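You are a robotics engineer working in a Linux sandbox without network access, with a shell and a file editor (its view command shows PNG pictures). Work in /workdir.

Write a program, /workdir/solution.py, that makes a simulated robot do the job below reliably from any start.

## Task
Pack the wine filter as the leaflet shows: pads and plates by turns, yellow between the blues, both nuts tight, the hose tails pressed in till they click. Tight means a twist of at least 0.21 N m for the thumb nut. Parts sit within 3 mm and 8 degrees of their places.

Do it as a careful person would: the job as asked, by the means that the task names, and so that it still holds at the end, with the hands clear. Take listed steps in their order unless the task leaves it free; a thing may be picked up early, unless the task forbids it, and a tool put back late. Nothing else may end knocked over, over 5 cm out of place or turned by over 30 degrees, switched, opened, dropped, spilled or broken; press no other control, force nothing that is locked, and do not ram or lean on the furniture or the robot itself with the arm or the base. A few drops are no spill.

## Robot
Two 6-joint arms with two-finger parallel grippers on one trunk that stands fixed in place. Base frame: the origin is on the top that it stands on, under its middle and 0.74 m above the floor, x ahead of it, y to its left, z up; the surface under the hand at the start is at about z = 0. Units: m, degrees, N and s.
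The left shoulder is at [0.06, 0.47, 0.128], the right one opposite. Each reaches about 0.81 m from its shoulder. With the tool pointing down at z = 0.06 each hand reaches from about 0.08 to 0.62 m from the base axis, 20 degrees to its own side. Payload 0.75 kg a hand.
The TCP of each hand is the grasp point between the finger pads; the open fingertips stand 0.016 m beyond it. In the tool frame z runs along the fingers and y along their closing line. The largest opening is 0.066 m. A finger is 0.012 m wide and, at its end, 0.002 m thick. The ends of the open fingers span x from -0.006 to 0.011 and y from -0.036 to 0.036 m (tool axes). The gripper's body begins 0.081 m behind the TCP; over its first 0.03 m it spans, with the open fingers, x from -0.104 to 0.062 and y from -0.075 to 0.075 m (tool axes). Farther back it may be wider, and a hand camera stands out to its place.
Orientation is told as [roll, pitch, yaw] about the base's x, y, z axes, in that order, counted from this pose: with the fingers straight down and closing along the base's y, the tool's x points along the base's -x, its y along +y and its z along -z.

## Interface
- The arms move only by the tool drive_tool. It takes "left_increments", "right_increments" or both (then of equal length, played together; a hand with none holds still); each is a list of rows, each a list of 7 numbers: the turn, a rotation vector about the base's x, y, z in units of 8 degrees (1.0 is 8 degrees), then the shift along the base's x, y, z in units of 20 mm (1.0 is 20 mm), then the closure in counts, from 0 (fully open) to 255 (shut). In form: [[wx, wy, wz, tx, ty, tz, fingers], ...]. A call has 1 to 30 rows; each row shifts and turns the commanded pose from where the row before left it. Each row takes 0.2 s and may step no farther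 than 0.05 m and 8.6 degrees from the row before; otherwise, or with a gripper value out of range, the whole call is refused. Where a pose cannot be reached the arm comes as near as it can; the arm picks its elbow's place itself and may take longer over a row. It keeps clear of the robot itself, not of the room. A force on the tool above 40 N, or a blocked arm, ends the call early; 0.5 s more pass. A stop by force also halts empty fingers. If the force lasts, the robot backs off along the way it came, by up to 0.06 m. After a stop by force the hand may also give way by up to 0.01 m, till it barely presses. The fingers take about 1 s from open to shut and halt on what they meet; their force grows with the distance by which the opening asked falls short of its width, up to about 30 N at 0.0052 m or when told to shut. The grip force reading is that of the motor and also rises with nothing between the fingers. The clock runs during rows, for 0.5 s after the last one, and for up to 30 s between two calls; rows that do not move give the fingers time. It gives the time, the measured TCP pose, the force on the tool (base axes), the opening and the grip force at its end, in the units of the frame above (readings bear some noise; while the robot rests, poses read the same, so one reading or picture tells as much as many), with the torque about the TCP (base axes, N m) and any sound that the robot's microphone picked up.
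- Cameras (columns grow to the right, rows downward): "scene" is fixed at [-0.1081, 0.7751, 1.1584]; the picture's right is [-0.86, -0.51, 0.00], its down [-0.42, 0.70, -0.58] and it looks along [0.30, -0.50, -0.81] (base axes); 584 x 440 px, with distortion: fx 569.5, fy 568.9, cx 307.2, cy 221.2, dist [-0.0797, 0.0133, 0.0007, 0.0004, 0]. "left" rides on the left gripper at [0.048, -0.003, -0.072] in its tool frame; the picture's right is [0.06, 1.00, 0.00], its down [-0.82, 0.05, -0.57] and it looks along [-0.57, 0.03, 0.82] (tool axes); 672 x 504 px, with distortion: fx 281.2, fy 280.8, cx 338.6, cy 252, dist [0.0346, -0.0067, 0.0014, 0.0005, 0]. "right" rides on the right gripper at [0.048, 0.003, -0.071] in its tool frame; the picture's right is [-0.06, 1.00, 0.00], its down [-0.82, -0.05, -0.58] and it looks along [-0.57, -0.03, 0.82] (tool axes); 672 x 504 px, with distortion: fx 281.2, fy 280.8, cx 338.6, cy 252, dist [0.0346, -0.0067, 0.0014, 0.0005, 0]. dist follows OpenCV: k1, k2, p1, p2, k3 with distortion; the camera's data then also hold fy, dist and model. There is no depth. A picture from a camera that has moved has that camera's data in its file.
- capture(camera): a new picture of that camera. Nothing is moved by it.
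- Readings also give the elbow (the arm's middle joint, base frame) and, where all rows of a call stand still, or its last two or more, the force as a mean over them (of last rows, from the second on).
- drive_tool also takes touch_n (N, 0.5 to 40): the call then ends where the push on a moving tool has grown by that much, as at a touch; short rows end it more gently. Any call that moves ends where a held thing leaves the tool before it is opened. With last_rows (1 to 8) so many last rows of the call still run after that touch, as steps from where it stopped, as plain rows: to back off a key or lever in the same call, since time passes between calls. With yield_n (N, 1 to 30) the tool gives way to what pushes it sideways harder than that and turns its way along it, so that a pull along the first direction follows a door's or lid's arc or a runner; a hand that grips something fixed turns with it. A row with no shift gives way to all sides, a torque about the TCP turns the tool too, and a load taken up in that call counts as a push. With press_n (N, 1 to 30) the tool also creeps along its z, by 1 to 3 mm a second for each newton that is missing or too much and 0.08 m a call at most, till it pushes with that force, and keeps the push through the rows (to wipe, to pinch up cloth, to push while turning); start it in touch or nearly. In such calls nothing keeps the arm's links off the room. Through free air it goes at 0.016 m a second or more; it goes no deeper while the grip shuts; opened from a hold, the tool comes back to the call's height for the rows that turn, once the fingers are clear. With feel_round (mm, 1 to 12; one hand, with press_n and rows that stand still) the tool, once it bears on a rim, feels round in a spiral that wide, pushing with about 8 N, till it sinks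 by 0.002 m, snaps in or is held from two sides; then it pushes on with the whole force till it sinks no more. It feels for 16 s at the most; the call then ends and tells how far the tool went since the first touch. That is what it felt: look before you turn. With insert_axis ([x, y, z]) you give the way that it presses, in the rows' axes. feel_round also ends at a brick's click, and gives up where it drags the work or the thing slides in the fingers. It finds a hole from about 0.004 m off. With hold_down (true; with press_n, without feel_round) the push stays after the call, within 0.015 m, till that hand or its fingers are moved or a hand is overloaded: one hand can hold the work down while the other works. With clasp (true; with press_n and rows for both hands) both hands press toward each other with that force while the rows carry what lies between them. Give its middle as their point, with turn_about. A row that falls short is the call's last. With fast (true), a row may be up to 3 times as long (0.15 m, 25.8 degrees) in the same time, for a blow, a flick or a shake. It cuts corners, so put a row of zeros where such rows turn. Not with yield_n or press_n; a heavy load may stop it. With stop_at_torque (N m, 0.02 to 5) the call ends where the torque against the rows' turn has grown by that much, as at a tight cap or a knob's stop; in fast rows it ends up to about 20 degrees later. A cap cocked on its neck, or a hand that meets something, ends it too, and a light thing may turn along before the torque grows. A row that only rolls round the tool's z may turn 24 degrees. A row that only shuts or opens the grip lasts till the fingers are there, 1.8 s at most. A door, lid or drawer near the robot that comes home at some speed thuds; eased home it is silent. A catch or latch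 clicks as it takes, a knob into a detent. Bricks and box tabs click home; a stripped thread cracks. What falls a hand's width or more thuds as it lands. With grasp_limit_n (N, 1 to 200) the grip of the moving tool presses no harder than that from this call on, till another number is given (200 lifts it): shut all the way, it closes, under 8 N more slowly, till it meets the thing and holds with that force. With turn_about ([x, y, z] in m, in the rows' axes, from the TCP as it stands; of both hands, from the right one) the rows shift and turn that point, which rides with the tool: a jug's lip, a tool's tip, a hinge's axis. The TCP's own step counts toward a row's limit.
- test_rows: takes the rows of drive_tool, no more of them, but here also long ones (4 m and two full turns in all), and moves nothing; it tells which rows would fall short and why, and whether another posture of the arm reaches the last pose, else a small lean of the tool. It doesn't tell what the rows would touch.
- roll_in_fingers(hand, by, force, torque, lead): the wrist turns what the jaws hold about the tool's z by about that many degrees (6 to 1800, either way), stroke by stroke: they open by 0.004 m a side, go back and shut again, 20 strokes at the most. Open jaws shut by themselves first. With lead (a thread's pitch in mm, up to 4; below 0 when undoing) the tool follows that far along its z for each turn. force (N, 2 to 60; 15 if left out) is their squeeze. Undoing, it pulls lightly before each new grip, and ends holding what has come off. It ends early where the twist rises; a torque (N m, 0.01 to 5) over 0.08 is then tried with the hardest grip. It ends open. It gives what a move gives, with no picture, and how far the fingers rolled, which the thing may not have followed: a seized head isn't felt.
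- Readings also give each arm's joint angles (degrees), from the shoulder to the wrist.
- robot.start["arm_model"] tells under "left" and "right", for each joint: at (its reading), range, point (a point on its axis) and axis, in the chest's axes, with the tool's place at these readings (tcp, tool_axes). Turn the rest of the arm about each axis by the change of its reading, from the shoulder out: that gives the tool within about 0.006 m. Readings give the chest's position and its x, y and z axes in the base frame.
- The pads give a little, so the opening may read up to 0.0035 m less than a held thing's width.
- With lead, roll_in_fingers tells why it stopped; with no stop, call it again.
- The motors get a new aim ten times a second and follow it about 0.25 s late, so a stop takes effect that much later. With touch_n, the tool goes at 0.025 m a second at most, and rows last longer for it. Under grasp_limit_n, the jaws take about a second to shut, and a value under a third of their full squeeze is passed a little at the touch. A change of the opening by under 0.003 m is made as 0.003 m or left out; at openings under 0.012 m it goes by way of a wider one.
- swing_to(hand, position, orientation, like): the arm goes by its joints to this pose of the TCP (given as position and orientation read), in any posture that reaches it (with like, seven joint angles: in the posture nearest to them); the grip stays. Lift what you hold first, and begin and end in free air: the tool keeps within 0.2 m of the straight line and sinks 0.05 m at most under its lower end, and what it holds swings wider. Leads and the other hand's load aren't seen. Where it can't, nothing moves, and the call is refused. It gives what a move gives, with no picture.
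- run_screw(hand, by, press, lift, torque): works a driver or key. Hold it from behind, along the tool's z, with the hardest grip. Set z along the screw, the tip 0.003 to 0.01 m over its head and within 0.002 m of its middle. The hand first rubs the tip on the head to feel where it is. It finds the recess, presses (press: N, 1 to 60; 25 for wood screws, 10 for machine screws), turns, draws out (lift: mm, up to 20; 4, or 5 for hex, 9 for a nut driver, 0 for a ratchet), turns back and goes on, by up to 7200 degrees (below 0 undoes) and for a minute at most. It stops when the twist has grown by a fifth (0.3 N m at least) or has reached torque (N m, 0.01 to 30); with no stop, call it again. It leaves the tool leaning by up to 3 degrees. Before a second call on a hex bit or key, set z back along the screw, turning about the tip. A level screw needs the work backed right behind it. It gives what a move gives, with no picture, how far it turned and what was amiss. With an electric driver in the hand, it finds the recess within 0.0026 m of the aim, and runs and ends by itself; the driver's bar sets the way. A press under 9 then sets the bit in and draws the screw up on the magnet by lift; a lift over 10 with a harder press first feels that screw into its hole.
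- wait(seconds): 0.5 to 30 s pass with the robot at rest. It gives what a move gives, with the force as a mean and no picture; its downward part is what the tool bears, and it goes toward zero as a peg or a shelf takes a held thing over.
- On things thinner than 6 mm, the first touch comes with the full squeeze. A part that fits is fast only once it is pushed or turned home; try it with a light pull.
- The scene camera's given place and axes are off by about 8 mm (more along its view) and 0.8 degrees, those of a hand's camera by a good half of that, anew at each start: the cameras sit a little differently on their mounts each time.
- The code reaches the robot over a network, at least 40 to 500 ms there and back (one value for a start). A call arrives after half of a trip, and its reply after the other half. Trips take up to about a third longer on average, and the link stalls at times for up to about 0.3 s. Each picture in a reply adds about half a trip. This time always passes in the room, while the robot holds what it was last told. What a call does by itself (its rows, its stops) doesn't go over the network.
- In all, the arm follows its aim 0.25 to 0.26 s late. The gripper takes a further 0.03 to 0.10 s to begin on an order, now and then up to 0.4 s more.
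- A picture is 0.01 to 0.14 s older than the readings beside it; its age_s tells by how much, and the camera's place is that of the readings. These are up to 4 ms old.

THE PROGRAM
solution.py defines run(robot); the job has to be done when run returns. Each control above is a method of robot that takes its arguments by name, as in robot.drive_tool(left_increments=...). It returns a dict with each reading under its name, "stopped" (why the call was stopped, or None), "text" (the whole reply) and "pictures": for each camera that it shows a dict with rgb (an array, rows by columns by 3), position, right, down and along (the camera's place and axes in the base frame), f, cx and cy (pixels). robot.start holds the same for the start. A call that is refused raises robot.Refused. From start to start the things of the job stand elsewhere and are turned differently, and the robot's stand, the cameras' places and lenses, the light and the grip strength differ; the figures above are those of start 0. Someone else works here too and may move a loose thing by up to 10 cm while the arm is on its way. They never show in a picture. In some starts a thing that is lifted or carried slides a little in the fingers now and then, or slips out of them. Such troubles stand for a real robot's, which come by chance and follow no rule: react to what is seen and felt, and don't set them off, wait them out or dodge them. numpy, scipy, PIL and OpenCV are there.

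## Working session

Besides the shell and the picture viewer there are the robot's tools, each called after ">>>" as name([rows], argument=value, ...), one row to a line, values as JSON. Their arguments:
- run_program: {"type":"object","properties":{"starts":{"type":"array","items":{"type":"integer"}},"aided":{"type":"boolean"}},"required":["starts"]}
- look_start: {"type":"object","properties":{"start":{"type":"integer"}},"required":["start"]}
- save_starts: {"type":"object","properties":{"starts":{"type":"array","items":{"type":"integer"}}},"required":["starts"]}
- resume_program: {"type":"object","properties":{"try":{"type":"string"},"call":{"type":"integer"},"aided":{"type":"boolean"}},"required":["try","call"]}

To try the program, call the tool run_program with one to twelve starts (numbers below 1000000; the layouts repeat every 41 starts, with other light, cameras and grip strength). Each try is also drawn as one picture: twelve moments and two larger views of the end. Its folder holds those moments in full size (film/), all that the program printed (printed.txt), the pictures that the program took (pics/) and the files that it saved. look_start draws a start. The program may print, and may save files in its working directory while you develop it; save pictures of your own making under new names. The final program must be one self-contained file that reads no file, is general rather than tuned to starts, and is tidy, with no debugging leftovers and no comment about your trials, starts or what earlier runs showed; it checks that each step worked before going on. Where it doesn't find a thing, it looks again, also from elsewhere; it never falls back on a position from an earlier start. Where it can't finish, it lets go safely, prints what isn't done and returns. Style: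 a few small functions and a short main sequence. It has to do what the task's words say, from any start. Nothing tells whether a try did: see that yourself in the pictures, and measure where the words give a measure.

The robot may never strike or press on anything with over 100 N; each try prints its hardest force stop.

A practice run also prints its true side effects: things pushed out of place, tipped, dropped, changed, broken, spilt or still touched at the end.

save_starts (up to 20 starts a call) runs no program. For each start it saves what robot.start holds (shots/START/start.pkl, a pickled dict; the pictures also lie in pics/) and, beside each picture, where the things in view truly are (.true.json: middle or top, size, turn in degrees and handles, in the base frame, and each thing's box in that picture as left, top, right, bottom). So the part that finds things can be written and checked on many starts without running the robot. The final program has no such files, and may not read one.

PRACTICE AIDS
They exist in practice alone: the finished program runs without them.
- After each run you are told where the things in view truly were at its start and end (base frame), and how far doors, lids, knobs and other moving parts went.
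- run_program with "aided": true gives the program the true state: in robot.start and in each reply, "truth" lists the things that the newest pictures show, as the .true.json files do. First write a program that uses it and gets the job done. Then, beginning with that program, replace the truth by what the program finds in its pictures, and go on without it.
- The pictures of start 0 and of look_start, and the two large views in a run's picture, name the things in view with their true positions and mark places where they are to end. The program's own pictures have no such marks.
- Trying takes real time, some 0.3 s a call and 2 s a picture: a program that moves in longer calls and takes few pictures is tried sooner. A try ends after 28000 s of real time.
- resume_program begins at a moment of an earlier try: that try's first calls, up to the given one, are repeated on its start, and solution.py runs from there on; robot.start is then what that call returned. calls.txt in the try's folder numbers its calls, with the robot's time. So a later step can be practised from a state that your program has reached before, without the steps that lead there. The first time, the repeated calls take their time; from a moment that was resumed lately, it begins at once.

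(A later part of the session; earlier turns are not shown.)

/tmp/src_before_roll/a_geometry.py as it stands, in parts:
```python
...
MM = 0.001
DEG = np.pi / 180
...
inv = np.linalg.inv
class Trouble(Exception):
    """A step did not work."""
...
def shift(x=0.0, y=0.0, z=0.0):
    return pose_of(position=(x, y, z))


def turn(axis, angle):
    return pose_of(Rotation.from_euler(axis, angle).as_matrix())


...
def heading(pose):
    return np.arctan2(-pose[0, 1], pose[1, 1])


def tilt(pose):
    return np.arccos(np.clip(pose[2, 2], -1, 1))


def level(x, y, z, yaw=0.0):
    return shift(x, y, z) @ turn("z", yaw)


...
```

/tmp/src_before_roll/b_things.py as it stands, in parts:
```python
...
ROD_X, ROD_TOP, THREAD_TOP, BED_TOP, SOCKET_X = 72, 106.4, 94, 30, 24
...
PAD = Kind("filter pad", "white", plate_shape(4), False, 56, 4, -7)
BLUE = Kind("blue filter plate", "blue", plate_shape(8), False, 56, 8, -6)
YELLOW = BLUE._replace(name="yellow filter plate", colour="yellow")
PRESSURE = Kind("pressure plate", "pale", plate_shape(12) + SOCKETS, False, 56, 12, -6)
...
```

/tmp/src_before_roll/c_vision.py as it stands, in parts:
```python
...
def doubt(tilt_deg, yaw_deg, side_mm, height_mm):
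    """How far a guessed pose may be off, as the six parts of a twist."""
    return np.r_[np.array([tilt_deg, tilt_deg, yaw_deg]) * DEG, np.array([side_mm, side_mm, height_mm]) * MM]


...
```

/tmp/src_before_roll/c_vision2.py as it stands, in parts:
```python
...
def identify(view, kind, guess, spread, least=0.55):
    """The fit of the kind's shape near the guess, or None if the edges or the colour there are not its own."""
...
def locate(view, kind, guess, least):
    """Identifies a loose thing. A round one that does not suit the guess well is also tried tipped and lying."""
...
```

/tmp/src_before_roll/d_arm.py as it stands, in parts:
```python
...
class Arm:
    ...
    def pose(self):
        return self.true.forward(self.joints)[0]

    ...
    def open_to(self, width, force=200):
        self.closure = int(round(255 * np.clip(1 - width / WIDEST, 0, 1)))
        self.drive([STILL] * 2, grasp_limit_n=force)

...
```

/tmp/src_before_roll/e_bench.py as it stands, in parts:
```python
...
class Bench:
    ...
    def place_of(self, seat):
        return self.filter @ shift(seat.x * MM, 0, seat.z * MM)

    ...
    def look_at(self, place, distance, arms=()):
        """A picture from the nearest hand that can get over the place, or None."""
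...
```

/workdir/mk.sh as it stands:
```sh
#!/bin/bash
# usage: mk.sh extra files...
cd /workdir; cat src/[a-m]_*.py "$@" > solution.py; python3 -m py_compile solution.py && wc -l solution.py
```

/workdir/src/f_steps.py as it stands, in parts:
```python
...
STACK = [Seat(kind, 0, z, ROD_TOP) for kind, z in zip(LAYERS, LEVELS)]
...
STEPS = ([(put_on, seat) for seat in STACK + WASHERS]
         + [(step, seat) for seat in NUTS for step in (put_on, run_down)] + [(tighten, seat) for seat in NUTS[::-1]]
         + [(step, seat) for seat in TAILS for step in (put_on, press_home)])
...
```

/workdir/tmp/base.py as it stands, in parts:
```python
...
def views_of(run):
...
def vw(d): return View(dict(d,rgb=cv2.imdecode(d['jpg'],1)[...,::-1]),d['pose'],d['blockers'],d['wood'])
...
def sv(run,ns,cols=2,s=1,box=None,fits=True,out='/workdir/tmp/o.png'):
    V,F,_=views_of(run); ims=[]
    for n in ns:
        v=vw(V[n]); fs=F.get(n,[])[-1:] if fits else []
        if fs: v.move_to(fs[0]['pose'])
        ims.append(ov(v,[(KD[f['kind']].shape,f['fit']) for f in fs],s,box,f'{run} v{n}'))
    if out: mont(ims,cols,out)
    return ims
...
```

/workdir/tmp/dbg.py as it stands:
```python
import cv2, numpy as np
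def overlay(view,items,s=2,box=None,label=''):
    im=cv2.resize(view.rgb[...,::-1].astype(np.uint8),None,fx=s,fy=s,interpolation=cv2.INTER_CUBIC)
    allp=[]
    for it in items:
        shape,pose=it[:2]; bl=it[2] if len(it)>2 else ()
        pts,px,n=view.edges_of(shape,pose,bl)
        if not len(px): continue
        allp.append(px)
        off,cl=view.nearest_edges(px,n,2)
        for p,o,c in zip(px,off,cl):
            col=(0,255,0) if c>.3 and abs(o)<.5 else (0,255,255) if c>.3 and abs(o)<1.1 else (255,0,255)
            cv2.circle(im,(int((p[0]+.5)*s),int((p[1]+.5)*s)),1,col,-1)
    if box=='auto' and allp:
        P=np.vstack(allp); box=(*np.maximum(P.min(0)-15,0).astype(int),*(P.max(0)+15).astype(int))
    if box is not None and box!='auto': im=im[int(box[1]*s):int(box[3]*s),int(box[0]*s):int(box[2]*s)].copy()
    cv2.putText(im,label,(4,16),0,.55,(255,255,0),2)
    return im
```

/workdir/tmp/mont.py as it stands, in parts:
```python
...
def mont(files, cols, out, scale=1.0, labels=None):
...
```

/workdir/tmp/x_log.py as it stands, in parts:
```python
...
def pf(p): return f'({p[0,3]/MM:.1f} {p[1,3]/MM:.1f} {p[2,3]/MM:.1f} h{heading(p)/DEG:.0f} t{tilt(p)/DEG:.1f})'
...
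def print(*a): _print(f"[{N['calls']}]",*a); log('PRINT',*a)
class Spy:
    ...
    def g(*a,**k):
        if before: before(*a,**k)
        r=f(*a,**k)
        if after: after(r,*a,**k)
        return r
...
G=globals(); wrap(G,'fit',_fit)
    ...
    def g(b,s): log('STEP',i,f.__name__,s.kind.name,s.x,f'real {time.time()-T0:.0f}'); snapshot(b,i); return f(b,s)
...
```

>>> run_program(starts=[4124])

```text
start 4124: the program ran to its end; ended at 1106 s after 595 calls; force stops 0; side effects: none; picture: runs/037_start4124/film.png
truly, at the start (base frame, m): filter pad middle [0.244, 0.351, 0.018], turned -82.0 degrees; blue filter plate middle [0.185, -0.2, 0.02], turned -87.0 degrees; filter pad middle [0.33, 0.363, 0.018], turned -82.0 degrees; yellow filter plate middle [0.359, -0.192, 0.02], turned -87.0 degrees; filter pad middle [0.416, 0.375, 0.018], turned -82.0 degrees; blue filter plate middle [0.272, -0.196, 0.02], turned -87.0 degrees; filter pad middle [0.502, 0.386, 0.018], turned -82.0 degrees; pressure plate middle [0.446, -0.188, 0.028], turned -87.0 degrees; thick washer middle [0.159, 0.185, 0.018], turned -74.0 degrees; thick washer middle [0.202, 0.039, 0.018], turned -74.0 degrees; thumb nut middle [0.142, 0.24, 0.016], turned -74.0 degrees; hose tail middle [0.173, 0.135, 0.033], turned -74.0 degrees; thumb nut middle [0.206, -0.026, 0.016], turned 4.0 degrees; hose tail middle [0.187, 0.089, 0.033], turned -74.0 degrees; pad rest middle [0.373, 0.369, 0.008], turned -82.0 degrees; plate rest middle [0.316, -0.194, 0.008], turned -87.0 degrees
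truly, at the end (base frame, m): filter pad middle [0.283, 0.11, 0.032], turned -81.0 degrees; blue filter plate middle [0.283, 0.111, 0.062], turned -81.0 degrees; filter pad middle [0.282, 0.11, 0.044], turned -80.0 degrees; yellow filter plate middle [0.282, 0.109, 0.05], turned -81.0 degrees; filter pad middle [0.283, 0.111, 0.056], turned -81.0 degrees; blue filter plate middle [0.282, 0.11, 0.038], turned 99.0 degrees; filter pad middle [0.282, 0.11, 0.068], turned -80.0 degrees; pressure plate middle [0.281, 0.11, 0.082], turned -81.0 degrees; thick washer middle [0.271, 0.181, 0.084], turned -72.0 degrees; thick washer middle [0.294, 0.039, 0.084], turned -72.0 degrees; thumb nut middle [0.27, 0.181, 0.094], turned -43.0 degrees; hose tail middle [0.285, 0.087, 0.107], turned -74.0 degrees; thumb nut middle [0.294, 0.039, 0.094], turned 50.0 degrees; hose tail middle [0.277, 0.134, 0.107], turned -75.0 degrees; pad rest middle [0.373, 0.369, 0.008], turned -82.0 degrees; plate rest middle [0.315, -0.194, 0.008], turned -87.0 degrees
[233] filter pad: it does not sit in the fingers
[502] thumb nut: tight at 0.35 N m
[522] thumb nut: tight at 0.35 N m
[593] The filter is packed.
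```

```bash
cd /workdir; awk '/STEP 6/{f=1} /STEP 7/{f=0} f' runs/037_start4124/log.txt | cut -c1-160
```

```text
 211    408 STEP 6 put_on filter pad 0 real 301
 216    423   v57 search pad (508.2 392.2 18.1 h98 t0.2) d [-0.1 0.2 0.3 | -5.8 -1.8 7.1] s0.71 n178
 218    428   v58 search pad (508.6 392.7 14.9 h98 t1.6) d [0.4 -1.8 0.3 | 0.4 0.6 -3.2] s0.88 n220
 218    428   plan left lean 0 x 2 (508.5 392.7 14.9 h98 t0.0) (289.7 113.0 97.4 h100 t0.0)
 222    438   v59 pick pad (508.6 390.9 14.1 h98 t0.3) d [0.1 0.3 -0.3 | 0.1 -1.8 -0.8] s0.95 n124
 224    440   v60 pick pad (508.2 390.6 13.5 h98 t0.4) d [0.3 0.2 -0.1 | -0.4 -0.3 -0.6] s0.96 n125
 228    446   shut 55.4 [-6.   0.8  0.5]
 228    446   picked [-0.1 0.3 -0.5 | -0.8 0.0 -0.2]
 231    453   v61 in_hand pad (2.0 0.1 14.2 h-0 t179.6) d [-0.1 0.1 0.4 | 0.3 0.1 5.4] s0.91 n109
 231    453   v61 in_hand pad (2.0 0.1 14.2 h-0 t179.6) d [-0.1 0.1 0.4 | 0.3 0.1 5.4] s0.91 n108
 231    453   v61 in_hand pad (2.0 0.1 14.2 h-0 t179.5) d [-0.2 0.1 0.4 | 0.3 0.1 5.4] s0.92 n109
 232    456   REPLY stopped in row 4 (left hand): the held thing left the tool; the commanded pose is now the measured one heard None
 233    456   v62 in_hand pad (1.4 0.0 14.7 h-0 t178.5) d [-0.0 1.1 0.0 | -0.6 -0.1 0.5] s0.40 n38
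 233    456   v62 in_hand pad (0.7 -0.1 14.4 h-0 t177.9) d [-0.0 1.7 -0.1 | -1.3 -0.2 0.2] s0.42 n40
 233    456   v62 in_hand pad (7.5 4.0 25.4 h1 t153.5) d [-26.3 1.2 0.4 | 5.5 3.9 11.2] s0.50 n63
 233    456 PRINT filter pad: it does not sit in the fingers
 236    459   v63 sighted pad (289.5 112.2 67.1 h100 t0.5) d [-0.4 -0.3 0.4 | -0.2 -0.8 1.1] s0.92 n123
```

```bash
cd /workdir; cat tmp/x_drop.py; cat > tmp/x_drop2.py <<'E'

# ---- test: let flat parts slip just above the rods; stop at the first that is not seated
_in_hand=in_hand; _dropped=set()
def in_hand(arm,kind,held):
    held=_in_hand(arm,kind,held)
    if not kind.round and _n[0] not in _dropped and _n[0]>FIRST[0]:
        _dropped.add(_n[0]); print('TEST DROP',kind.name,pf(arm.pose@held))
        arm.open_to(arm.width+4); arm.open_to(66)
        raise Trouble("test drop")
    return held
_sighted=sighted; FIRST=[0]
def sighted(b,seat):
    p=_sighted(b,seat); g=b.place_of(seat)
    if p is None or not -2.5*MM<(p-g)[2,3]<5*MM or seat is STACK[-1]:
        print('NOT SEATED', None if p is None else pf(p))
        for yaw,d in ((0,.1),(90,.1),(0,.16),(45,.12)):
            b.look_at(level(*g[:2,3],0.1,yaw*DEG),d)
        for t in N['truth']:
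            if t['name']==seat.kind.name and np.hypot(*(t['centre'][:2]-g[:2,3]))<.12: print({k:t[k] for k in t if k not in('box',)})
        raise Trouble('end of test')
    return p
_run2=run
def run(robot):
    FIRST[0]=int(abs(robot.start['left_position'][0])*1e4)%6
    G['STEPS']=STEPS[:8]
    _run2(robot)
E
./mk.sh tmp/x_log.py tmp/x_drop2.py
```

```text
# ================= development: let each part fall once after lifting it
_insert=insert; DROPPED=set()
def insert(bench, arm, seat, goal, held):
    key=(seat.kind.name,seat.x,seat.z)
    if key not in DROPPED and (seat.kind.round or seat.z in (LEVELS[0],LEVELS[3],LEVELS[6],LEVELS[7])):
        DROPPED.add(key)
        arm.move(arm.drawn_in(shift(z=0.03) @ arm.pose), pace=0.5)
        arm.open_to(arm.width+10); arm.open_to(0)
        raise Trouble('TEST DROP')
    return _insert(bench, arm, seat, goal, held)
1222 solution.py
```

>>> run_program(starts=[1,2,3,4,5,6,7,8], aided=true)

```text
start 1: the program ran to its end; ended at 179 s after 91 calls; force stops 0; side effects: none; picture: runs/038_start1/film.png
truly, at the start (base frame, m): filter pad middle [0.271, 0.466, 0.018], turned -123.0 degrees; blue filter plate middle [0.11, -0.205, 0.02], turned -84.0 degrees; filter pad middle [0.344, 0.419, 0.018], turned -123.0 degrees; yellow filter plate middle [0.283, -0.188, 0.02], turned -84.0 degrees; filter pad middle [0.417, 0.372, 0.018], turned -123.0 degrees; blue filter plate middle [0.197, -0.196, 0.02], turned -84.0 degrees; filter pad middle [0.49, 0.324, 0.018], turned -123.0 degrees; pressure plate middle [0.37, -0.179, 0.028], turned -84.0 degrees; thick washer middle [0.236, 0.159, 0.018], turned -114.0 degrees; thick washer middle [0.175, 0.02, 0.018], turned -114.0 degrees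; thumb nut middle [0.259, 0.212, 0.016], turned -114.0 degrees; hose tail middle [0.215, 0.111, 0.033], turned -114.0 degrees; thumb nut middle [0.151, -0.033, 0.016], turned -114.0 degrees; hose tail middle [0.196, 0.067, 0.033], turned -114.0 degrees; pad rest middle [0.38, 0.395, 0.008], turned -123.0 degrees; plate rest middle [0.24, -0.192, 0.008], turned -84.0 degrees
truly, at the end (base frame, m): filter pad middle [0.342, 0.095, 0.032], turned -100.0 degrees; blue filter plate middle [0.255, 0.097, 0.015], turned 69.0 degrees; filter pad middle [0.344, 0.419, 0.018], turned -123.0 degrees; yellow filter plate middle [0.283, -0.188, 0.02], turned -84.0 degrees; filter pad middle [0.417, 0.372, 0.018], turned -123.0 degrees; blue filter plate middle [0.197, -0.196, 0.02], turned -84.0 degrees; filter pad middle [0.49, 0.324, 0.018], turned -123.0 degrees; pressure plate middle [0.37, -0.179, 0.028], turned -84.0 degrees; thick washer middle [0.233, 0.158, 0.018], turned -113.0 degrees; thick washer middle [0.175, 0.02, 0.018], turned -114.0 degrees; thumb nut middle [0.259, 0.212, 0.016], turned -114.0 degrees; hose tail middle [0.214, 0.112, 0.033], turned -114.0 degrees; thumb nut middle [0.151, -0.033, 0.016], turned -114.0 degrees; hose tail middle [0.195, 0.067, 0.033], turned -128.0 degrees; pad rest middle [0.38, 0.395, 0.008], turned -123.0 degrees; plate rest middle [0.24, -0.192, 0.008], turned -84.0 degrees
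[45] TEST DROP filter pad (335.5 85.1 124.5 h79 t1.4)
[47] filter pad: test drop
[69] TEST DROP blue filter plate (334.1 87.0 126.6 h-101 t1.8)
[71] blue filter plate: test drop
[79] NOT SEATED None
[87] {'name': 'blue filter plate', 'centre': [0.255, 0.097, 0.015], 'size': [0.176, 0.056, 0.008], 'yaw': 69.0, 'tilt': 157, 'foot_top_z': [0.0, 0.029]}
[87] Stopped: end of test. Not done: put_on blue filter plate; put_on filter pad; put_on yellow filter plate; put_on filter pad; put_on blue filter plate; put_on filter pad; put_on pressure plate

start 2: the program ran to its end; ended at 392 s after 218 calls; force stops 0; side effects: none; picture: runs/038_start2/film.png
truly, at the start (base frame, m): filter pad middle [0.193, 0.326, 0.018], turned -91.0 degrees; blue filter plate middle [0.135, -0.261, 0.02], turned -89.0 degrees; filter pad middle [0.28, 0.324, 0.018], turned -91.0 degrees; yellow filter plate middle [0.309, -0.257, 0.02], turned -89.0 degrees; filter pad middle [0.367, 0.322, 0.018], turned -91.0 degrees; blue filter plate middle [0.222, -0.259, 0.02], turned -89.0 degrees; filter pad middle [0.454, 0.32, 0.018], turned -91.0 degrees; pressure plate middle [0.396, -0.255, 0.028], turned -89.0 degrees; thick washer middle [0.133, 0.099, 0.018], turned -93.0 degrees; thick washer middle [0.125, -0.053, 0.018], turned -93.0 degrees; thumb nut middle [0.136, 0.157, 0.016], turned -93.0 degrees; hose tail middle [0.13, 0.047, 0.033], turned -93.0 degrees; thumb nut middle [0.122, -0.111, 0.016], turned -93.0 degrees; hose tail middle [0.128, -0.001, 0.033], turned -93.0 degrees; pad rest middle [0.323, 0.323, 0.008], turned -91.0 degrees; leaflet middle [0.583, 0.016, 0.133], turned -97.0 degrees
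truly, at the end (base frame, m): filter pad middle [0.26, 0.044, 0.032], turned -96.0 degrees; blue filter plate middle [0.26, 0.045, 0.038], turned -96.0 degrees; filter pad middle [0.26, 0.044, 0.044], turned -96.0 degrees; yellow filter plate middle [0.26, 0.045, 0.05], turned -96.0 degrees; filter pad middle [0.26, 0.044, 0.056], turned -96.0 degrees; blue filter plate middle [0.379, 0.038, 0.004], turned -91.0 degrees; filter pad middle [0.454, 0.32, 0.018], turned -91.0 degrees; pressure plate middle [0.396, -0.255, 0.028], turned -89.0 degrees; thick washer middle [0.133, 0.099, 0.018], turned -93.0 degrees; thick washer middle [0.125, -0.053, 0.018], turned -93.0 degrees; thumb nut middle [0.136, 0.157, 0.016], turned -93.0 degrees; hose tail middle [0.13, 0.047, 0.033], turned -93.0 degrees; thumb nut middle [0.122, -0.111, 0.016], turned -93.0 degrees; hose tail middle [0.128, -0.001, 0.033], turned -93.0 degrees; pad rest middle [0.323, 0.323, 0.008], turned -91.0 degrees; plate rest middle [0.266, -0.258, 0.008], turned -89.0 degrees
[196] TEST DROP blue filter plate (255.0 39.5 130.3 h-97 t0.2)
[198] blue filter plate: test drop
[206] NOT SEATED None
[214] {'name': 'blue filter plate', 'centre': [0.26, 0.045, 0.038], 'size': [0.176, 0.056, 0.008], 'yaw': -96.0, 'tilt': 0, 'foot_top_z': [0.034, 0.042]}
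[214] Stopped: end of test. Not done: put_on blue filter plate; put_on filter pad; put_on pressure plate

start 3: the program ran to its end; ended at 419 s after 194 calls; force stops 0; side effects: none; picture: runs/038_start3/film.png
truly, at the start (base frame, m): filter pad middle [0.308, 0.265, 0.018], turned -81.0 degrees; blue filter plate middle [0.213, -0.333, 0.02], turned -78.0 degrees; filter pad middle [0.394, 0.279, 0.018], turned -81.0 degrees; yellow filter plate middle [0.383, -0.298, 0.02], turned -78.0 degrees; filter pad middle [0.48, 0.293, 0.018], turned -81.0 degrees; blue filter plate middle [0.298, -0.315, 0.02], turned -78.0 degrees; filter pad middle [0.565, 0.307, 0.018], turned -81.0 degrees; pressure plate middle [0.469, -0.28, 0.028], turned -78.0 degrees; thick washer middle [0.261, 0.058, 0.018], turned -103.0 degrees; thick washer middle [0.227, -0.091, 0.018], turned -103.0 degrees; thumb nut middle [0.261, 0.128, 0.016], turned 92.0 degrees; hose tail middle [0.249, 0.007, 0.033], turned -103.0 degrees; thumb nut middle [0.214, -0.147, 0.016], turned -103.0 degrees; hose tail middle [0.239, -0.04, 0.033], turned -103.0 degrees; fittings block middle [0.244, -0.017, 0.01], turned -103.0 degrees; pad rest middle [0.437, 0.286, 0.008], turned -81.0 degrees
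truly, at the end (base frame, m): filter pad middle [0.369, -0.032, 0.032], turned -94.0 degrees; blue filter plate middle [0.369, -0.031, 0.038], turned -94.0 degrees; filter pad middle [0.369, -0.031, 0.044], turned -94.0 degrees; yellow filter plate middle [0.369, -0.032, 0.05], turned -94.0 degrees; filter pad middle [0.369, -0.032, 0.056], turned -94.0 degrees; blue filter plate middle [0.491, -0.062, 0.004], turned -128.0 degrees; filter pad middle [0.565, 0.307, 0.018], turned -81.0 degrees; pressure plate middle [0.469, -0.28, 0.028], turned -78.0 degrees; thick washer middle [0.261, 0.058, 0.018], turned -103.0 degrees; thick washer middle [0.227, -0.091, 0.018], turned -103.0 degrees; thumb nut middle [0.261, 0.128, 0.016], turned 92.0 degrees; hose tail middle [0.249, 0.007, 0.033], turned -103.0 degrees; thumb nut middle [0.214, -0.147, 0.016], turned -103.0 degrees; hose tail middle [0.239, -0.04, 0.033], turned -103.0 degrees; plate rest middle [0.341, -0.306, 0.008], turned -78.0 degrees; pad rest middle [0.437, 0.286, 0.008], turned -81.0 degrees
[173] TEST DROP blue filter plate (370.8 -31.6 131.4 h-94 t0.3)
[175] blue filter plate: test drop
[182] NOT SEATED None
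[190] {'name': 'blue filter plate', 'centre': [0.369, -0.031, 0.038], 'size': [0.176, 0.056, 0.008], 'yaw': -94.0, 'tilt': 0, 'foot_top_z': [0.034, 0.042]}
[190] Stopped: end of test. Not done: put_on blue filter plate; put_on filter pad; put_on pressure plate

start 4: the program ran to its end; ended at 409 s after 223 calls; force stops 0; side effects: none; picture: runs/038_start4/film.png
truly, at the start (base frame, m): filter pad middle [0.283, 0.299, 0.018], turned -94.0 degrees; blue filter plate middle [0.151, -0.245, 0.02], turned -98.0 degrees; filter pad middle [0.37, 0.292, 0.018], turned -94.0 degrees; yellow filter plate middle [0.324, -0.268, 0.02], turned -98.0 degrees; filter pad middle [0.457, 0.286, 0.018], turned -94.0 degrees; blue filter plate middle [0.237, -0.256, 0.02], turned -98.0 degrees; filter pad middle [0.544, 0.279, 0.018], turned -94.0 degrees; pressure plate middle [0.415, -0.251, 0.028], turned -103.0 degrees; thick washer middle [0.192, 0.114, 0.018], turned -82.0 degrees; thick washer middle [0.213, -0.037, 0.018], turned -82.0 degrees; thumb nut middle [0.185, 0.171, 0.016], turned -82.0 degrees; hose tail middle [0.199, 0.062, 0.033], turned -82.0 degrees; thumb nut middle [0.21, -0.111, 0.016], turned -72.0 degrees; hose tail middle [0.206, 0.015, 0.033], turned -82.0 degrees; plate rest middle [0.28, -0.262, 0.008], turned -98.0 degrees; pad rest middle [0.414, 0.289, 0.008], turned -94.0 degrees
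truly, at the end (base frame, m): filter pad middle [0.343, 0.029, 0.032], turned -100.0 degrees; blue filter plate middle [0.342, 0.03, 0.038], turned -99.0 degrees; filter pad middle [0.342, 0.029, 0.044], turned -100.0 degrees; yellow filter plate middle [0.343, 0.03, 0.05], turned -100.0 degrees; filter pad middle [0.342, 0.03, 0.056], turned -100.0 degrees; blue filter plate middle [0.439, 0.048, 0.004], turned -90.0 degrees; filter pad middle [0.544, 0.279, 0.018], turned -94.0 degrees; pressure plate middle [0.415, -0.251, 0.028], turned -103.0 degrees; thick washer middle [0.192, 0.114, 0.018], turned -82.0 degrees; thick washer middle [0.213, -0.037, 0.018], turned -82.0 degrees; thumb nut middle [0.185, 0.171, 0.016], turned -82.0 degrees; hose tail middle [0.199, 0.062, 0.033], turned -82.0 degrees; thumb nut middle [0.21, -0.111, 0.016], turned -72.0 degrees; hose tail middle [0.206, 0.015, 0.033], turned -82.0 degrees; plate rest middle [0.28, -0.262, 0.008], turned -98.0 degrees; pad rest middle [0.414, 0.289, 0.008], turned -94.0 degrees
[201] TEST DROP blue filter plate (335.9 30.4 125.5 h-100 t0.3)
[203] blue filter plate: test drop
[211] NOT SEATED None
[219] {'name': 'blue filter plate', 'centre': [0.342, 0.03, 0.038], 'size': [0.176, 0.056, 0.008], 'yaw': -99.0, 'tilt': 0, 'foot_top_z': [0.034, 0.042]}
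[219] {'name': 'blue filter plate', 'centre': [0.439, 0.048, 0.004], 'size': [0.176, 0.056, 0.008], 'yaw': -90.0, 'tilt': 180, 'foot_top_z': [0.0, 0.008]}
[219] Stopped: end of test. Not done: put_on blue filter plate; put_on filter pad; put_on pressure plate

start 5: the program ran to its end; ended at 257 s after 133 calls; force stops 0; side effects: none; picture: runs/038_start5/film.png
truly, at the start (base frame, m): filter pad middle [0.357, 0.298, 0.018], turned -92.0 degrees; blue filter plate middle [0.163, -0.266, 0.02], turned -94.0 degrees; filter pad middle [0.444, 0.295, 0.018], turned -92.0 degrees; yellow filter plate middle [0.336, -0.277, 0.02], turned -94.0 degrees; filter pad middle [0.531, 0.292, 0.018], turned -92.0 degrees; blue filter plate middle [0.25, -0.271, 0.02], turned -94.0 degrees; filter pad middle [0.618, 0.289, 0.018], turned -92.0 degrees; pressure plate middle [0.423, -0.283, 0.028], turned -94.0 degrees; thick washer middle [0.212, 0.101, 0.018], turned -106.0 degrees; thick washer middle [0.17, -0.045, 0.018], turned -106.0 degrees; thumb nut middle [0.228, 0.157, 0.016], turned -106.0 degrees; hose tail middle [0.198, 0.051, 0.033], turned -106.0 degrees; thumb nut middle [0.154, -0.101, 0.016], turned -106.0 degrees; hose tail middle [0.184, 0.005, 0.033], turned -106.0 degrees; plate rest middle [0.293, -0.274, 0.008], turned -94.0 degrees; fittings block middle [0.191, 0.028, 0.01], turned -106.0 degrees
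truly, at the end (base frame, m): filter pad middle [0.339, 0.001, 0.032], turned -98.0 degrees; blue filter plate middle [0.339, 0.002, 0.038], turned -98.0 degrees; filter pad middle [0.417, -0.014, 0.002], turned -102.0 degrees; yellow filter plate middle [0.336, -0.277, 0.02], turned -94.0 degrees; filter pad middle [0.531, 0.292, 0.018], turned -92.0 degrees; blue filter plate middle [0.25, -0.271, 0.02], turned -94.0 degrees; filter pad middle [0.618, 0.289, 0.018], turned -92.0 degrees; pressure plate middle [0.423, -0.283, 0.028], turned -94.0 degrees; thick washer middle [0.212, 0.101, 0.018], turned -106.0 degrees; thick washer middle [0.17, -0.045, 0.018], turned -106.0 degrees; thumb nut middle [0.228, 0.157, 0.016], turned -106.0 degrees; hose tail middle [0.198, 0.051, 0.033], turned -106.0 degrees; thumb nut middle [0.154, -0.101, 0.016], turned -106.0 degrees; hose tail middle [0.184, 0.005, 0.033], turned -106.0 degrees; plate rest middle [0.293, -0.274, 0.008], turned -94.0 degrees; pad rest middle [0.488, 0.293, 0.008], turned -92.0 degrees
[112] TEST DROP filter pad (348.5 2.0 129.6 h82 t0.1)
[114] filter pad: test drop
[121] NOT SEATED None
[129] {'name': 'filter pad', 'centre': [0.339, 0.001, 0.032], 'size': [0.176, 0.056, 0.004], 'yaw': -98.0, 'tilt': 0, 'foot_top_z': [0.03, 0.034]}
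[129] {'name': 'filter pad', 'centre': [0.417, -0.014, 0.002], 'size': [0.176, 0.056, 0.004], 'yaw': -102.0, 'tilt': 180, 'foot_top_z': [0.0, 0.004]}
[129] Stopped: end of test. Not done: put_on filter pad; put_on yellow filter plate; put_on filter pad; put_on blue filter plate; put_on filter pad; put_on pressure plate

start 6: the program ran to its end; ended at 386 s after 203 calls; force stops 0; side effects: none; picture: runs/038_start6/film.png
truly, at the start (base frame, m): filter pad middle [0.229, 0.258, 0.018], turned -90.0 degrees; blue filter plate middle [0.205, -0.326, 0.02], turned -81.0 degrees; filter pad middle [0.316, 0.257, 0.018], turned -90.0 degrees; yellow filter plate middle [0.376, -0.298, 0.02], turned -81.0 degrees; filter pad middle [0.403, 0.257, 0.018], turned -90.0 degrees; blue filter plate middle [0.29, -0.312, 0.02], turned -81.0 degrees; filter pad middle [0.49, 0.256, 0.018], turned -90.0 degrees; pressure plate middle [0.462, -0.284, 0.028], turned -81.0 degrees; thick washer middle [0.234, 0.056, 0.018], turned -82.0 degrees; thick washer middle [0.256, -0.094, 0.018], turned -82.0 degrees; thumb nut middle [0.226, 0.114, 0.016], turned -82.0 degrees; hose tail middle [0.242, 0.005, 0.033], turned -82.0 degrees; thumb nut middle [0.265, -0.152, 0.016], turned -82.0 degrees; hose tail middle [0.249, -0.043, 0.033], turned -82.0 degrees; pad rest middle [0.36, 0.257, 0.008], turned -90.0 degrees; fittings block middle [0.245, -0.019, 0.01], turned -82.0 degrees
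truly, at the end (base frame, m): filter pad middle [0.357, 0.005, 0.032], turned -92.0 degrees; blue filter plate middle [0.356, 0.005, 0.038], turned -92.0 degrees; filter pad middle [0.356, 0.006, 0.044], turned -92.0 degrees; yellow filter plate middle [0.357, 0.005, 0.05], turned -92.0 degrees; filter pad middle [0.357, 0.005, 0.056], turned -92.0 degrees; blue filter plate middle [0.359, 0.008, 0.095], turned -89.0 degrees; filter pad middle [0.49, 0.256, 0.018], turned -90.0 degrees; pressure plate middle [0.462, -0.284, 0.028], turned -81.0 degrees; thick washer middle [0.234, 0.056, 0.018], turned -82.0 degrees; thumb nut middle [0.226, 0.114, 0.016], turned -82.0 degrees; hose tail middle [0.242, 0.005, 0.033], turned -82.0 degrees; thumb nut middle [0.265, -0.152, 0.016], turned -82.0 degrees; hose tail middle [0.249, -0.043, 0.033], turned -82.0 degrees; plate rest middle [0.333, -0.305, 0.008], turned -81.0 degrees; pad rest middle [0.36, 0.257, 0.008], turned -90.0 degrees; fittings block middle [0.245, -0.019, 0.01], turned -82.0 degrees
[181] TEST DROP blue filter plate (356.9 6.5 122.7 h-92 t1.0)
[183] blue filter plate: test drop
[191] NOT SEATED None
[199] {'name': 'blue filter plate', 'centre': [0.356, 0.005, 0.038], 'size': [0.176, 0.056, 0.008], 'yaw': -92.0, 'tilt': 0, 'foot_top_z': [0.034, 0.042]}
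[199] {'name': 'blue filter plate', 'centre': [0.359, 0.008, 0.095], 'size': [0.176, 0.056, 0.008], 'yaw': -89.0, 'tilt': 12, 'foot_top_z': [0.072, 0.118]}
[199] Stopped: end of test. Not done: put_on blue filter plate; put_on filter pad; put_on pressure plate

start 7: the program ran to its end; ended at 451 s after 197 calls; force stops 0; side effects: none; picture: runs/038_start7/film.png
truly, at the start (base frame, m): filter pad middle [0.271, 0.363, 0.018], turned -84.0 degrees; filter pad middle [0.358, 0.372, 0.018], turned -84.0 degrees; yellow filter plate middle [0.296, -0.209, 0.02], turned -82.0 degrees; filter pad middle [0.445, 0.38, 0.018], turned -84.0 degrees; blue filter plate middle [0.21, -0.221, 0.02], turned -82.0 degrees; filter pad middle [0.531, 0.389, 0.018], turned -84.0 degrees; pressure plate middle [0.382, -0.197, 0.028], turned -82.0 degrees; thick washer middle [0.266, 0.172, 0.018], turned -104.0 degrees; thick washer middle [0.23, 0.025, 0.018], turned -104.0 degrees; thumb nut middle [0.252, 0.223, 0.013], turned -127.0 degrees; hose tail middle [0.254, 0.122, 0.033], turned -104.0 degrees; thumb nut middle [0.201, -0.043, 0.016], turned -39.0 degrees; hose tail middle [0.242, 0.075, 0.033], turned -104.0 degrees; fittings block middle [0.248, 0.099, 0.01], turned -104.0 degrees; plate rest middle [0.253, -0.215, 0.008], turned -82.0 degrees; pad rest middle [0.401, 0.376, 0.008], turned -84.0 degrees
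truly, at the end (base frame, m): blue filter plate middle [0.345, 0.085, 0.038], turned 80.0 degrees; yellow filter plate middle [0.344, 0.083, 0.05], turned -100.0 degrees; filter pad middle [0.345, 0.084, 0.056], turned -100.0 degrees; blue filter plate middle [0.44, 0.034, 0.004], turned -95.0 degrees; filter pad middle [0.531, 0.389, 0.018], turned -84.0 degrees; pressure plate middle [0.382, -0.197, 0.028], turned -82.0 degrees; thick washer middle [0.266, 0.172, 0.018], turned -104.0 degrees; thick washer middle [0.23, 0.025, 0.018], turned -104.0 degrees; thumb nut middle [0.252, 0.223, 0.013], turned -127.0 degrees; hose tail middle [0.254, 0.122, 0.033], turned -104.0 degrees; thumb nut middle [0.201, -0.043, 0.016], turned -39.0 degrees; hose tail middle [0.242, 0.075, 0.033], turned -104.0 degrees; pad rest middle [0.401, 0.376, 0.008], turned -84.0 degrees; plate rest middle [0.253, -0.215, 0.008], turned -82.0 degrees; fittings block middle [0.248, 0.099, 0.01], turned -104.0 degrees
[155] TEST DROP filter pad (349.7 90.7 126.7 h81 t0.2)
[157] filter pad: test drop
[175] TEST DROP blue filter plate (351.5 90.9 136.0 h-99 t0.5)
[177] blue filter plate: test drop
[185] NOT SEATED None
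[193] {'name': 'blue filter plate', 'centre': [0.44, 0.034, 0.004], 'size': [0.176, 0.056, 0.008], 'yaw': -95.0, 'tilt': 0, 'foot_top_z': [0.0, 0.008]}
[193] Stopped: end of test. Not done: put_on blue filter plate; put_on filter pad; put_on pressure plate

start 8: the program ran to its end; ended at 297 s after 149 calls; force stops 0; side effects: none; picture: runs/038_start8/film.png
truly, at the start (base frame, m): filter pad middle [0.26, 0.365, 0.018], turned -74.0 degrees; blue filter plate middle [0.149, -0.21, 0.02], turned -68.0 degrees; filter pad middle [0.344, 0.388, 0.018], turned -74.0 degrees; yellow filter plate middle [0.311, -0.146, 0.02], turned -68.0 degrees; filter pad middle [0.428, 0.412, 0.018], turned -74.0 degrees; blue filter plate middle [0.23, -0.178, 0.02], turned -68.0 degrees; filter pad middle [0.511, 0.436, 0.018], turned -74.0 degrees; pressure plate middle [0.392, -0.115, 0.028], turned -68.0 degrees; thick washer middle [0.158, 0.16, 0.018], turned -102.0 degrees; thick washer middle [0.126, 0.011, 0.018], turned -102.0 degrees; thumb nut middle [0.17, 0.217, 0.016], turned -102.0 degrees; hose tail middle [0.147, 0.109, 0.033], turned -102.0 degrees; thumb nut middle [0.113, -0.045, 0.016], turned -102.0 degrees; hose tail middle [0.137, 0.062, 0.033], turned -102.0 degrees; pad rest middle [0.386, 0.4, 0.008], turned -74.0 degrees; plate rest middle [0.271, -0.162, 0.008], turned -68.0 degrees
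truly, at the end (base frame, m): filter pad middle [0.289, 0.113, 0.032], turned -79.0 degrees; blue filter plate middle [0.288, 0.113, 0.038], turned -79.0 degrees; filter pad middle [0.288, 0.113, 0.044], turned -78.0 degrees; yellow filter plate middle [0.276, 0.113, 0.091], turned -88.0 degrees; filter pad middle [0.428, 0.412, 0.018], turned -74.0 degrees; blue filter plate middle [0.23, -0.178, 0.02], turned -68.0 degrees; filter pad middle [0.511, 0.436, 0.018], turned -74.0 degrees; pressure plate middle [0.392, -0.115, 0.028], turned -68.0 degrees; thick washer middle [0.158, 0.16, 0.018], turned -102.0 degrees; thick washer middle [0.126, 0.011, 0.018], turned -102.0 degrees; thumb nut middle [0.17, 0.217, 0.016], turned -102.0 degrees; hose tail middle [0.147, 0.109, 0.033], turned -102.0 degrees; thumb nut middle [0.113, -0.045, 0.016], turned -102.0 degrees; hose tail middle [0.137, 0.062, 0.033], turned -102.0 degrees; pad rest middle [0.386, 0.4, 0.008], turned -74.0 degrees; plate rest middle [0.271, -0.162, 0.008], turned -68.0 degrees
[127] TEST DROP yellow filter plate (301.1 118.1 124.1 h-78 t0.6)
[129] yellow filter plate: test drop
[137] NOT SEATED None
[145] {'name': 'yellow filter plate', 'centre': [0.276, 0.113, 0.091], 'size': [0.176, 0.056, 0.008], 'yaw': -88.0, 'tilt': 17, 'foot_top_z': [0.063, 0.119]}
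[145] Stopped: end of test. Not done: put_on yellow filter plate; put_on filter pad; put_on blue filter plate; put_on filter pad; put_on pressure plate
```

```bash
cd /workdir; export OMP_NUM_THREADS=1; python3 -c "
exec(open('tmp/base.py').read())
ims=[]
for r in ('038_start6','038_start8','038_start1'):
    V,F,S=views_of(r); n=max(V); ims+=sv(r,[n-6,n-5,n-3,n-1],4,.72,out=None)
mont(ims,4,'tmp/o.png')
"
```

```text
(no output)
```

View /workdir/tmp/o.png

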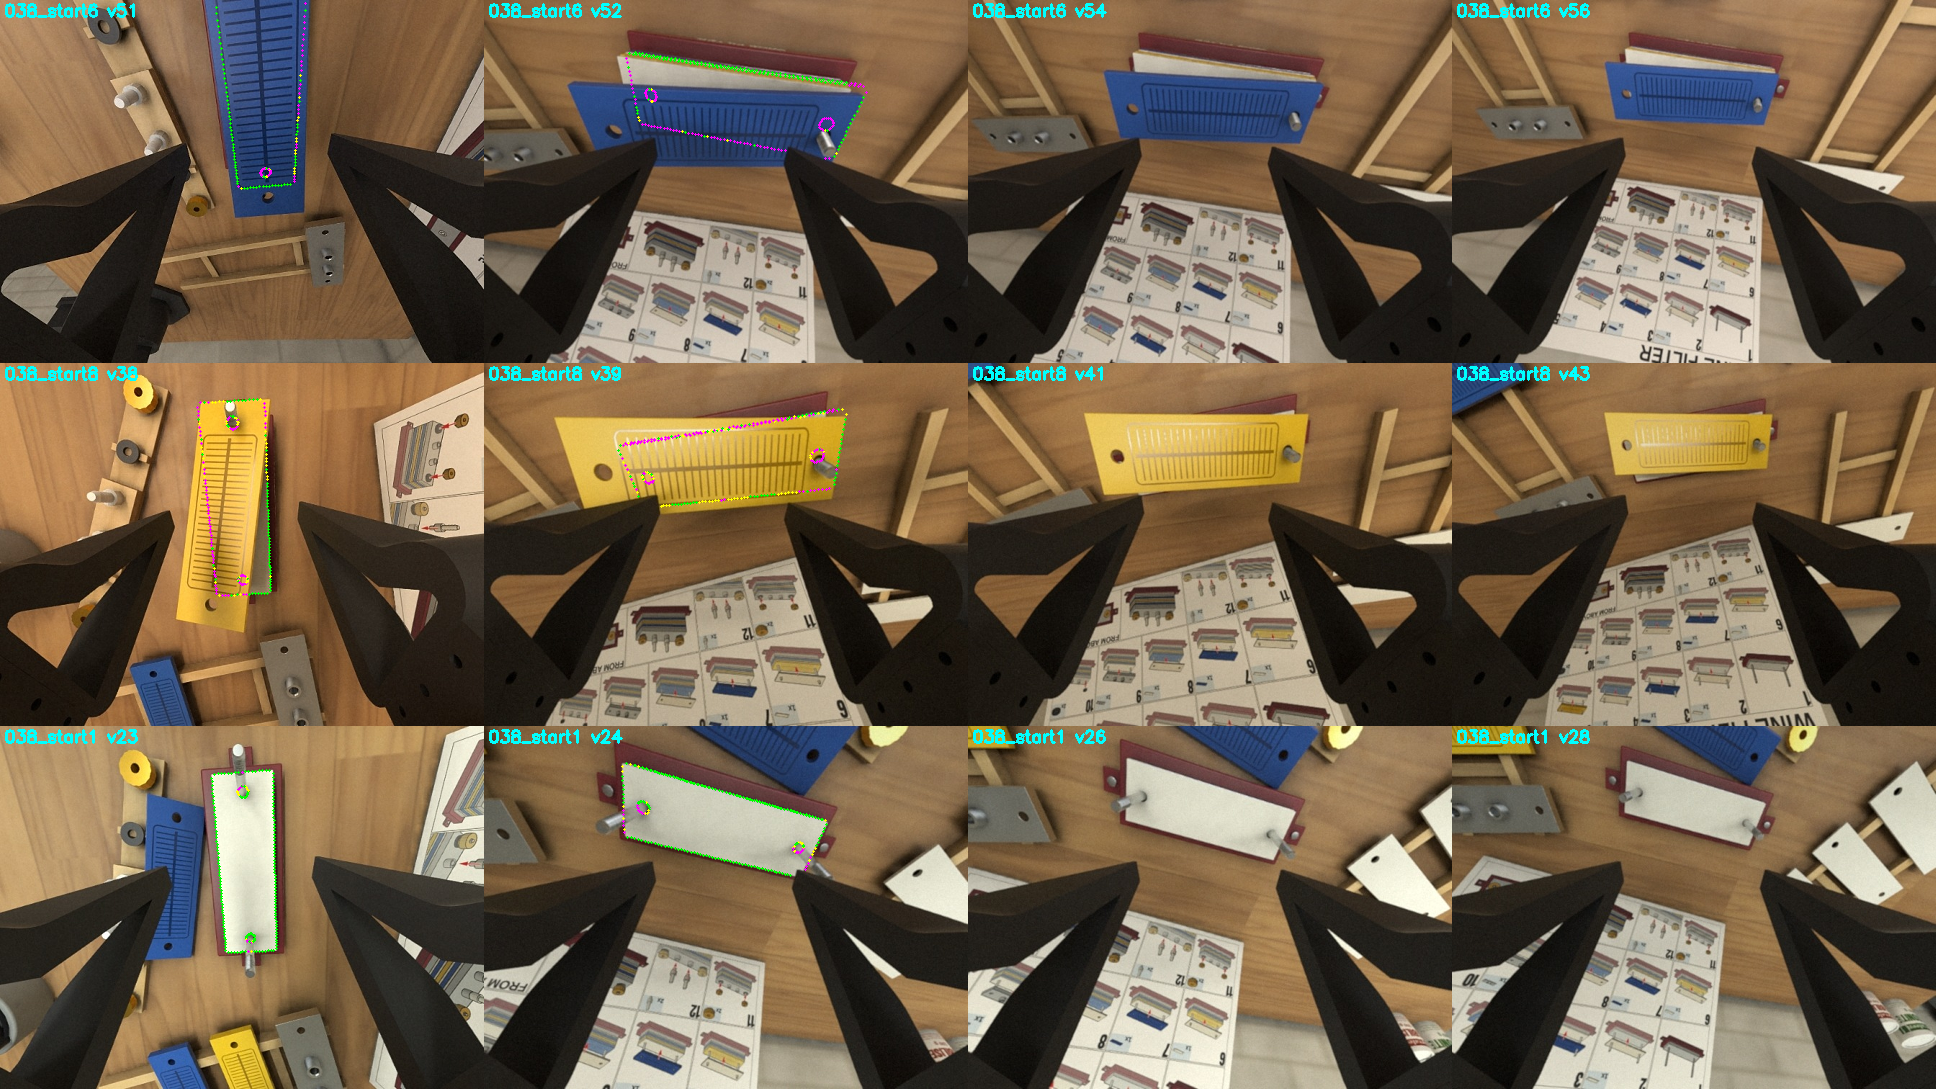

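```bash
cd /workdir; export OMP_NUM_THREADS=1; cat > tmp/hung.py <<'E'
exec(open('tmp/base.py').read())
def pf(p): return f'({p[0,3]/MM:.1f} {p[1,3]/MM:.1f} {p[2,3]/MM:.1f} h{heading(p)/DEG:.0f} t{tilt(p)/DEG:.1f})'
for r,k in (('038_start6',BLUE),('038_start8',YELLOW),('038_start1',PAD),('038_start2',PAD),('038_start3',PAD),('038_start4',PRESSURE),('038_start7',PRESSURE),('038_start5',BLUE),('038_start5',PAD)):
    V,F,S=views_of(r); n=max(V); fl=S[-1][1]['filter']
    for m in (n-3,n-1):
        v=vw(V[m]); o=[]
        for slope in (-14,0,14):
            g=fl@shift(z=(ROD_TOP-ROD_X*abs(slope)*DEG)*MM)@turn('y',slope*DEG)
            f=locate(v,k,g,0.5)
            o.append(f'{pf(inv(fl)@f.pose)} s{f.support:.2f} n{f.count:.0f}' if f else '-')
        print(r,k.name[:6],m,*o,sep=' | ')
E
python3 tmp/hung.py
```

```text
038_start6 | blue f | 54 | - | (-3.0 -3.0 90.4 h5 t12.5) s0.60 n149 | (-1.2 -2.9 88.0 h3 t12.4) s0.82 n204
038_start6 | blue f | 56 | (0.3 -4.7 76.9 h5 t15.0) s0.62 n167 | (-8.3 -3.5 87.8 h4 t14.0) s0.70 n175 | (-1.8 -3.2 86.3 h4 t15.0) s0.75 n187
038_start8 | yellow | 41 | (-13.0 14.2 92.9 h1 t15.9) s0.54 n137 | - | -
038_start8 | yellow | 43 | (0.1 11.6 71.3 h-9 t13.1) s0.65 n163 | (-10.6 13.7 106.1 h-0 t1.2) s0.51 n129 | (18.6 13.3 87.0 h-0 t10.0) s0.54 n135
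038_start1 | filter | 26 | (1.7 2.5 74.7 h0 t19.0) s0.63 n154 | (-7.5 12.8 77.0 h0 t1.0) s0.66 n166 | (-9.9 3.0 82.2 h-0 t14.7) s0.59 n149
038_start1 | filter | 28 | (-0.0 1.8 76.5 h0 t12.9) s0.64 n161 | (-19.1 12.4 87.7 h0 t1.5) s0.65 n164 | (12.9 1.7 72.8 h-0 t12.8) s0.64 n173
038_start2 | filter | 54 | (1.8 4.1 67.9 h2 t6.1) s0.70 n175 | (-5.8 16.1 96.5 h-0 t1.3) s0.65 n163 | (-4.3 4.0 67.8 h-2 t6.2) s0.69 n174
038_start2 | filter | 56 | (-0.5 2.0 87.9 h1 t16.4) s0.63 n157 | (-8.9 3.7 75.9 h0 t0.4) s0.71 n179 | (-1.6 2.3 90.0 h-1 t17.2) s0.63 n168
038_start3 | filter | 55 | (0.5 4.7 67.0 h3 t6.9) s0.63 n158 | (-11.1 6.9 73.4 h-0 t5.2) s0.68 n172 | (2.8 2.8 61.2 h-3 t8.6) s0.67 n169
038_start3 | filter | 57 | (0.3 4.3 68.0 h3 t7.5) s0.67 n168 | (3.2 5.9 71.7 h0 t1.0) s0.70 n175 | (1.8 3.2 64.0 h-3 t8.9) s0.71 n190
038_start4 | pressu | 54 | - | - | -
038_start4 | pressu | 56 | - | - | -
038_start7 | pressu | 50 | - | - | -
038_start7 | pressu | 52 | - | - | -
038_start5 | blue f | 35 | (5.0 4.7 61.9 h2 t11.5) s0.73 n184 | (3.5 20.0 96.6 h1 t8.7) s0.60 n150 | -
038_start5 | blue f | 37 | (-9.7 6.1 72.4 h2 t13.1) s0.73 n195 | (-8.4 7.5 83.3 h0 t7.5) s0.57 n143 | (-2.3 5.0 66.2 h-0 t14.1) s0.67 n168
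038_start5 | filter | 35 | - | - | -
038_start5 | filter | 37 | - | - | -
```

```bash
cd /workdir; export OMP_NUM_THREADS=1; cat > tmp/hung.py <<'E'
exec(open('tmp/base.py').read())
def pf(p): return f'({p[0,3]/MM:.1f} {p[1,3]/MM:.1f} {p[2,3]/MM:.1f} h{heading(p)/DEG:.0f} t{tilt(p)/DEG:.1f} r{p[2,1]/DEG:.0f})'
for r,k in (('038_start6',BLUE),('038_start8',YELLOW),('038_start1',BLUE),('038_start2',BLUE),('038_start3',YELLOW),('038_start4',PRESSURE),('038_start7',PRESSURE),('038_start5',PAD)):
    V,F,S=views_of(r); n=max(V); fl=S[-1][1]['filter']
    for m in (n-3,n-2,n-1,n):
        v=vw(V[m]); o=[]
        for x,yaw in itertools.product((ROD_X,-ROD_X),(-8,0,8)):
            g=fl@level(x*MM,0,ROD_TOP*MM-.035,yaw*DEG)@turn('y',np.sign(x)*14*DEG)@shift(-x*MM)
            f=identify(v,k,g,doubt(4,3,3,4),0.55)
            if f: o.append((f.support,f'{pf(inv(fl)@f.pose)} s{f.support:.2f} n{f.count:.0f}'))
        print(r,k.name[:6],m,*[x for _,x in sorted(o)[::-1][:2]],sep=' | ')
E
python3 tmp/hung.py
```

```text
038_start6 | blue f | 54 | (0.5 -1.6 90.8 h2 t12.1 r1) s0.82 n203
038_start6 | blue f | 55 | (1.7 -1.3 92.3 h2 t13.8 r1) s0.79 n115
038_start6 | blue f | 56 | (-0.8 -3.0 86.9 h4 t14.8 r-9) s0.74 n185 | (-6.2 -2.2 93.9 h5 t8.5 r-8) s0.57 n144
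038_start6 | blue f | 57 | (-0.4 -2.8 87.8 h4 t14.5 r-7) s0.78 n181 | (-4.0 -3.0 88.2 h4 t11.8 r-7) s0.61 n141
038_start8 | yellow | 41 | (1.6 11.0 87.1 h-7 t16.1 r-11) s0.92 n178
038_start8 | yellow | 42 | (2.5 11.1 84.0 h-9 t11.9 r-6) s0.75 n144 | (1.8 3.3 87.1 h-2 t13.3 r-4) s0.63 n91
038_start8 | yellow | 43 | (2.1 11.6 87.4 h-9 t11.7 r-2) s0.83 n208
038_start8 | yellow | 44 | (1.7 11.0 86.7 h-7 t15.2 r-10) s0.86 n149 | (-3.6 12.9 89.4 h-1 t21.2 r-0) s0.57 n125
038_start1 | blue f | 26
038_start1 | blue f | 27
038_start1 | blue f | 28
038_start1 | blue f | 29
038_start2 | blue f | 54
038_start2 | blue f | 55
038_start2 | blue f | 56
038_start2 | blue f | 57
038_start3 | yellow | 55
038_start3 | yellow | 56
038_start3 | yellow | 57
038_start3 | yellow | 58
038_start4 | pressu | 54
038_start4 | pressu | 55
038_start4 | pressu | 56
038_start4 | pressu | 57
038_start7 | pressu | 50
038_start7 | pressu | 51
038_start7 | pressu | 52
038_start7 | pressu | 53
038_start5 | filter | 35
038_start5 | filter | 36
038_start5 | filter | 37
038_start5 | filter | 38
```

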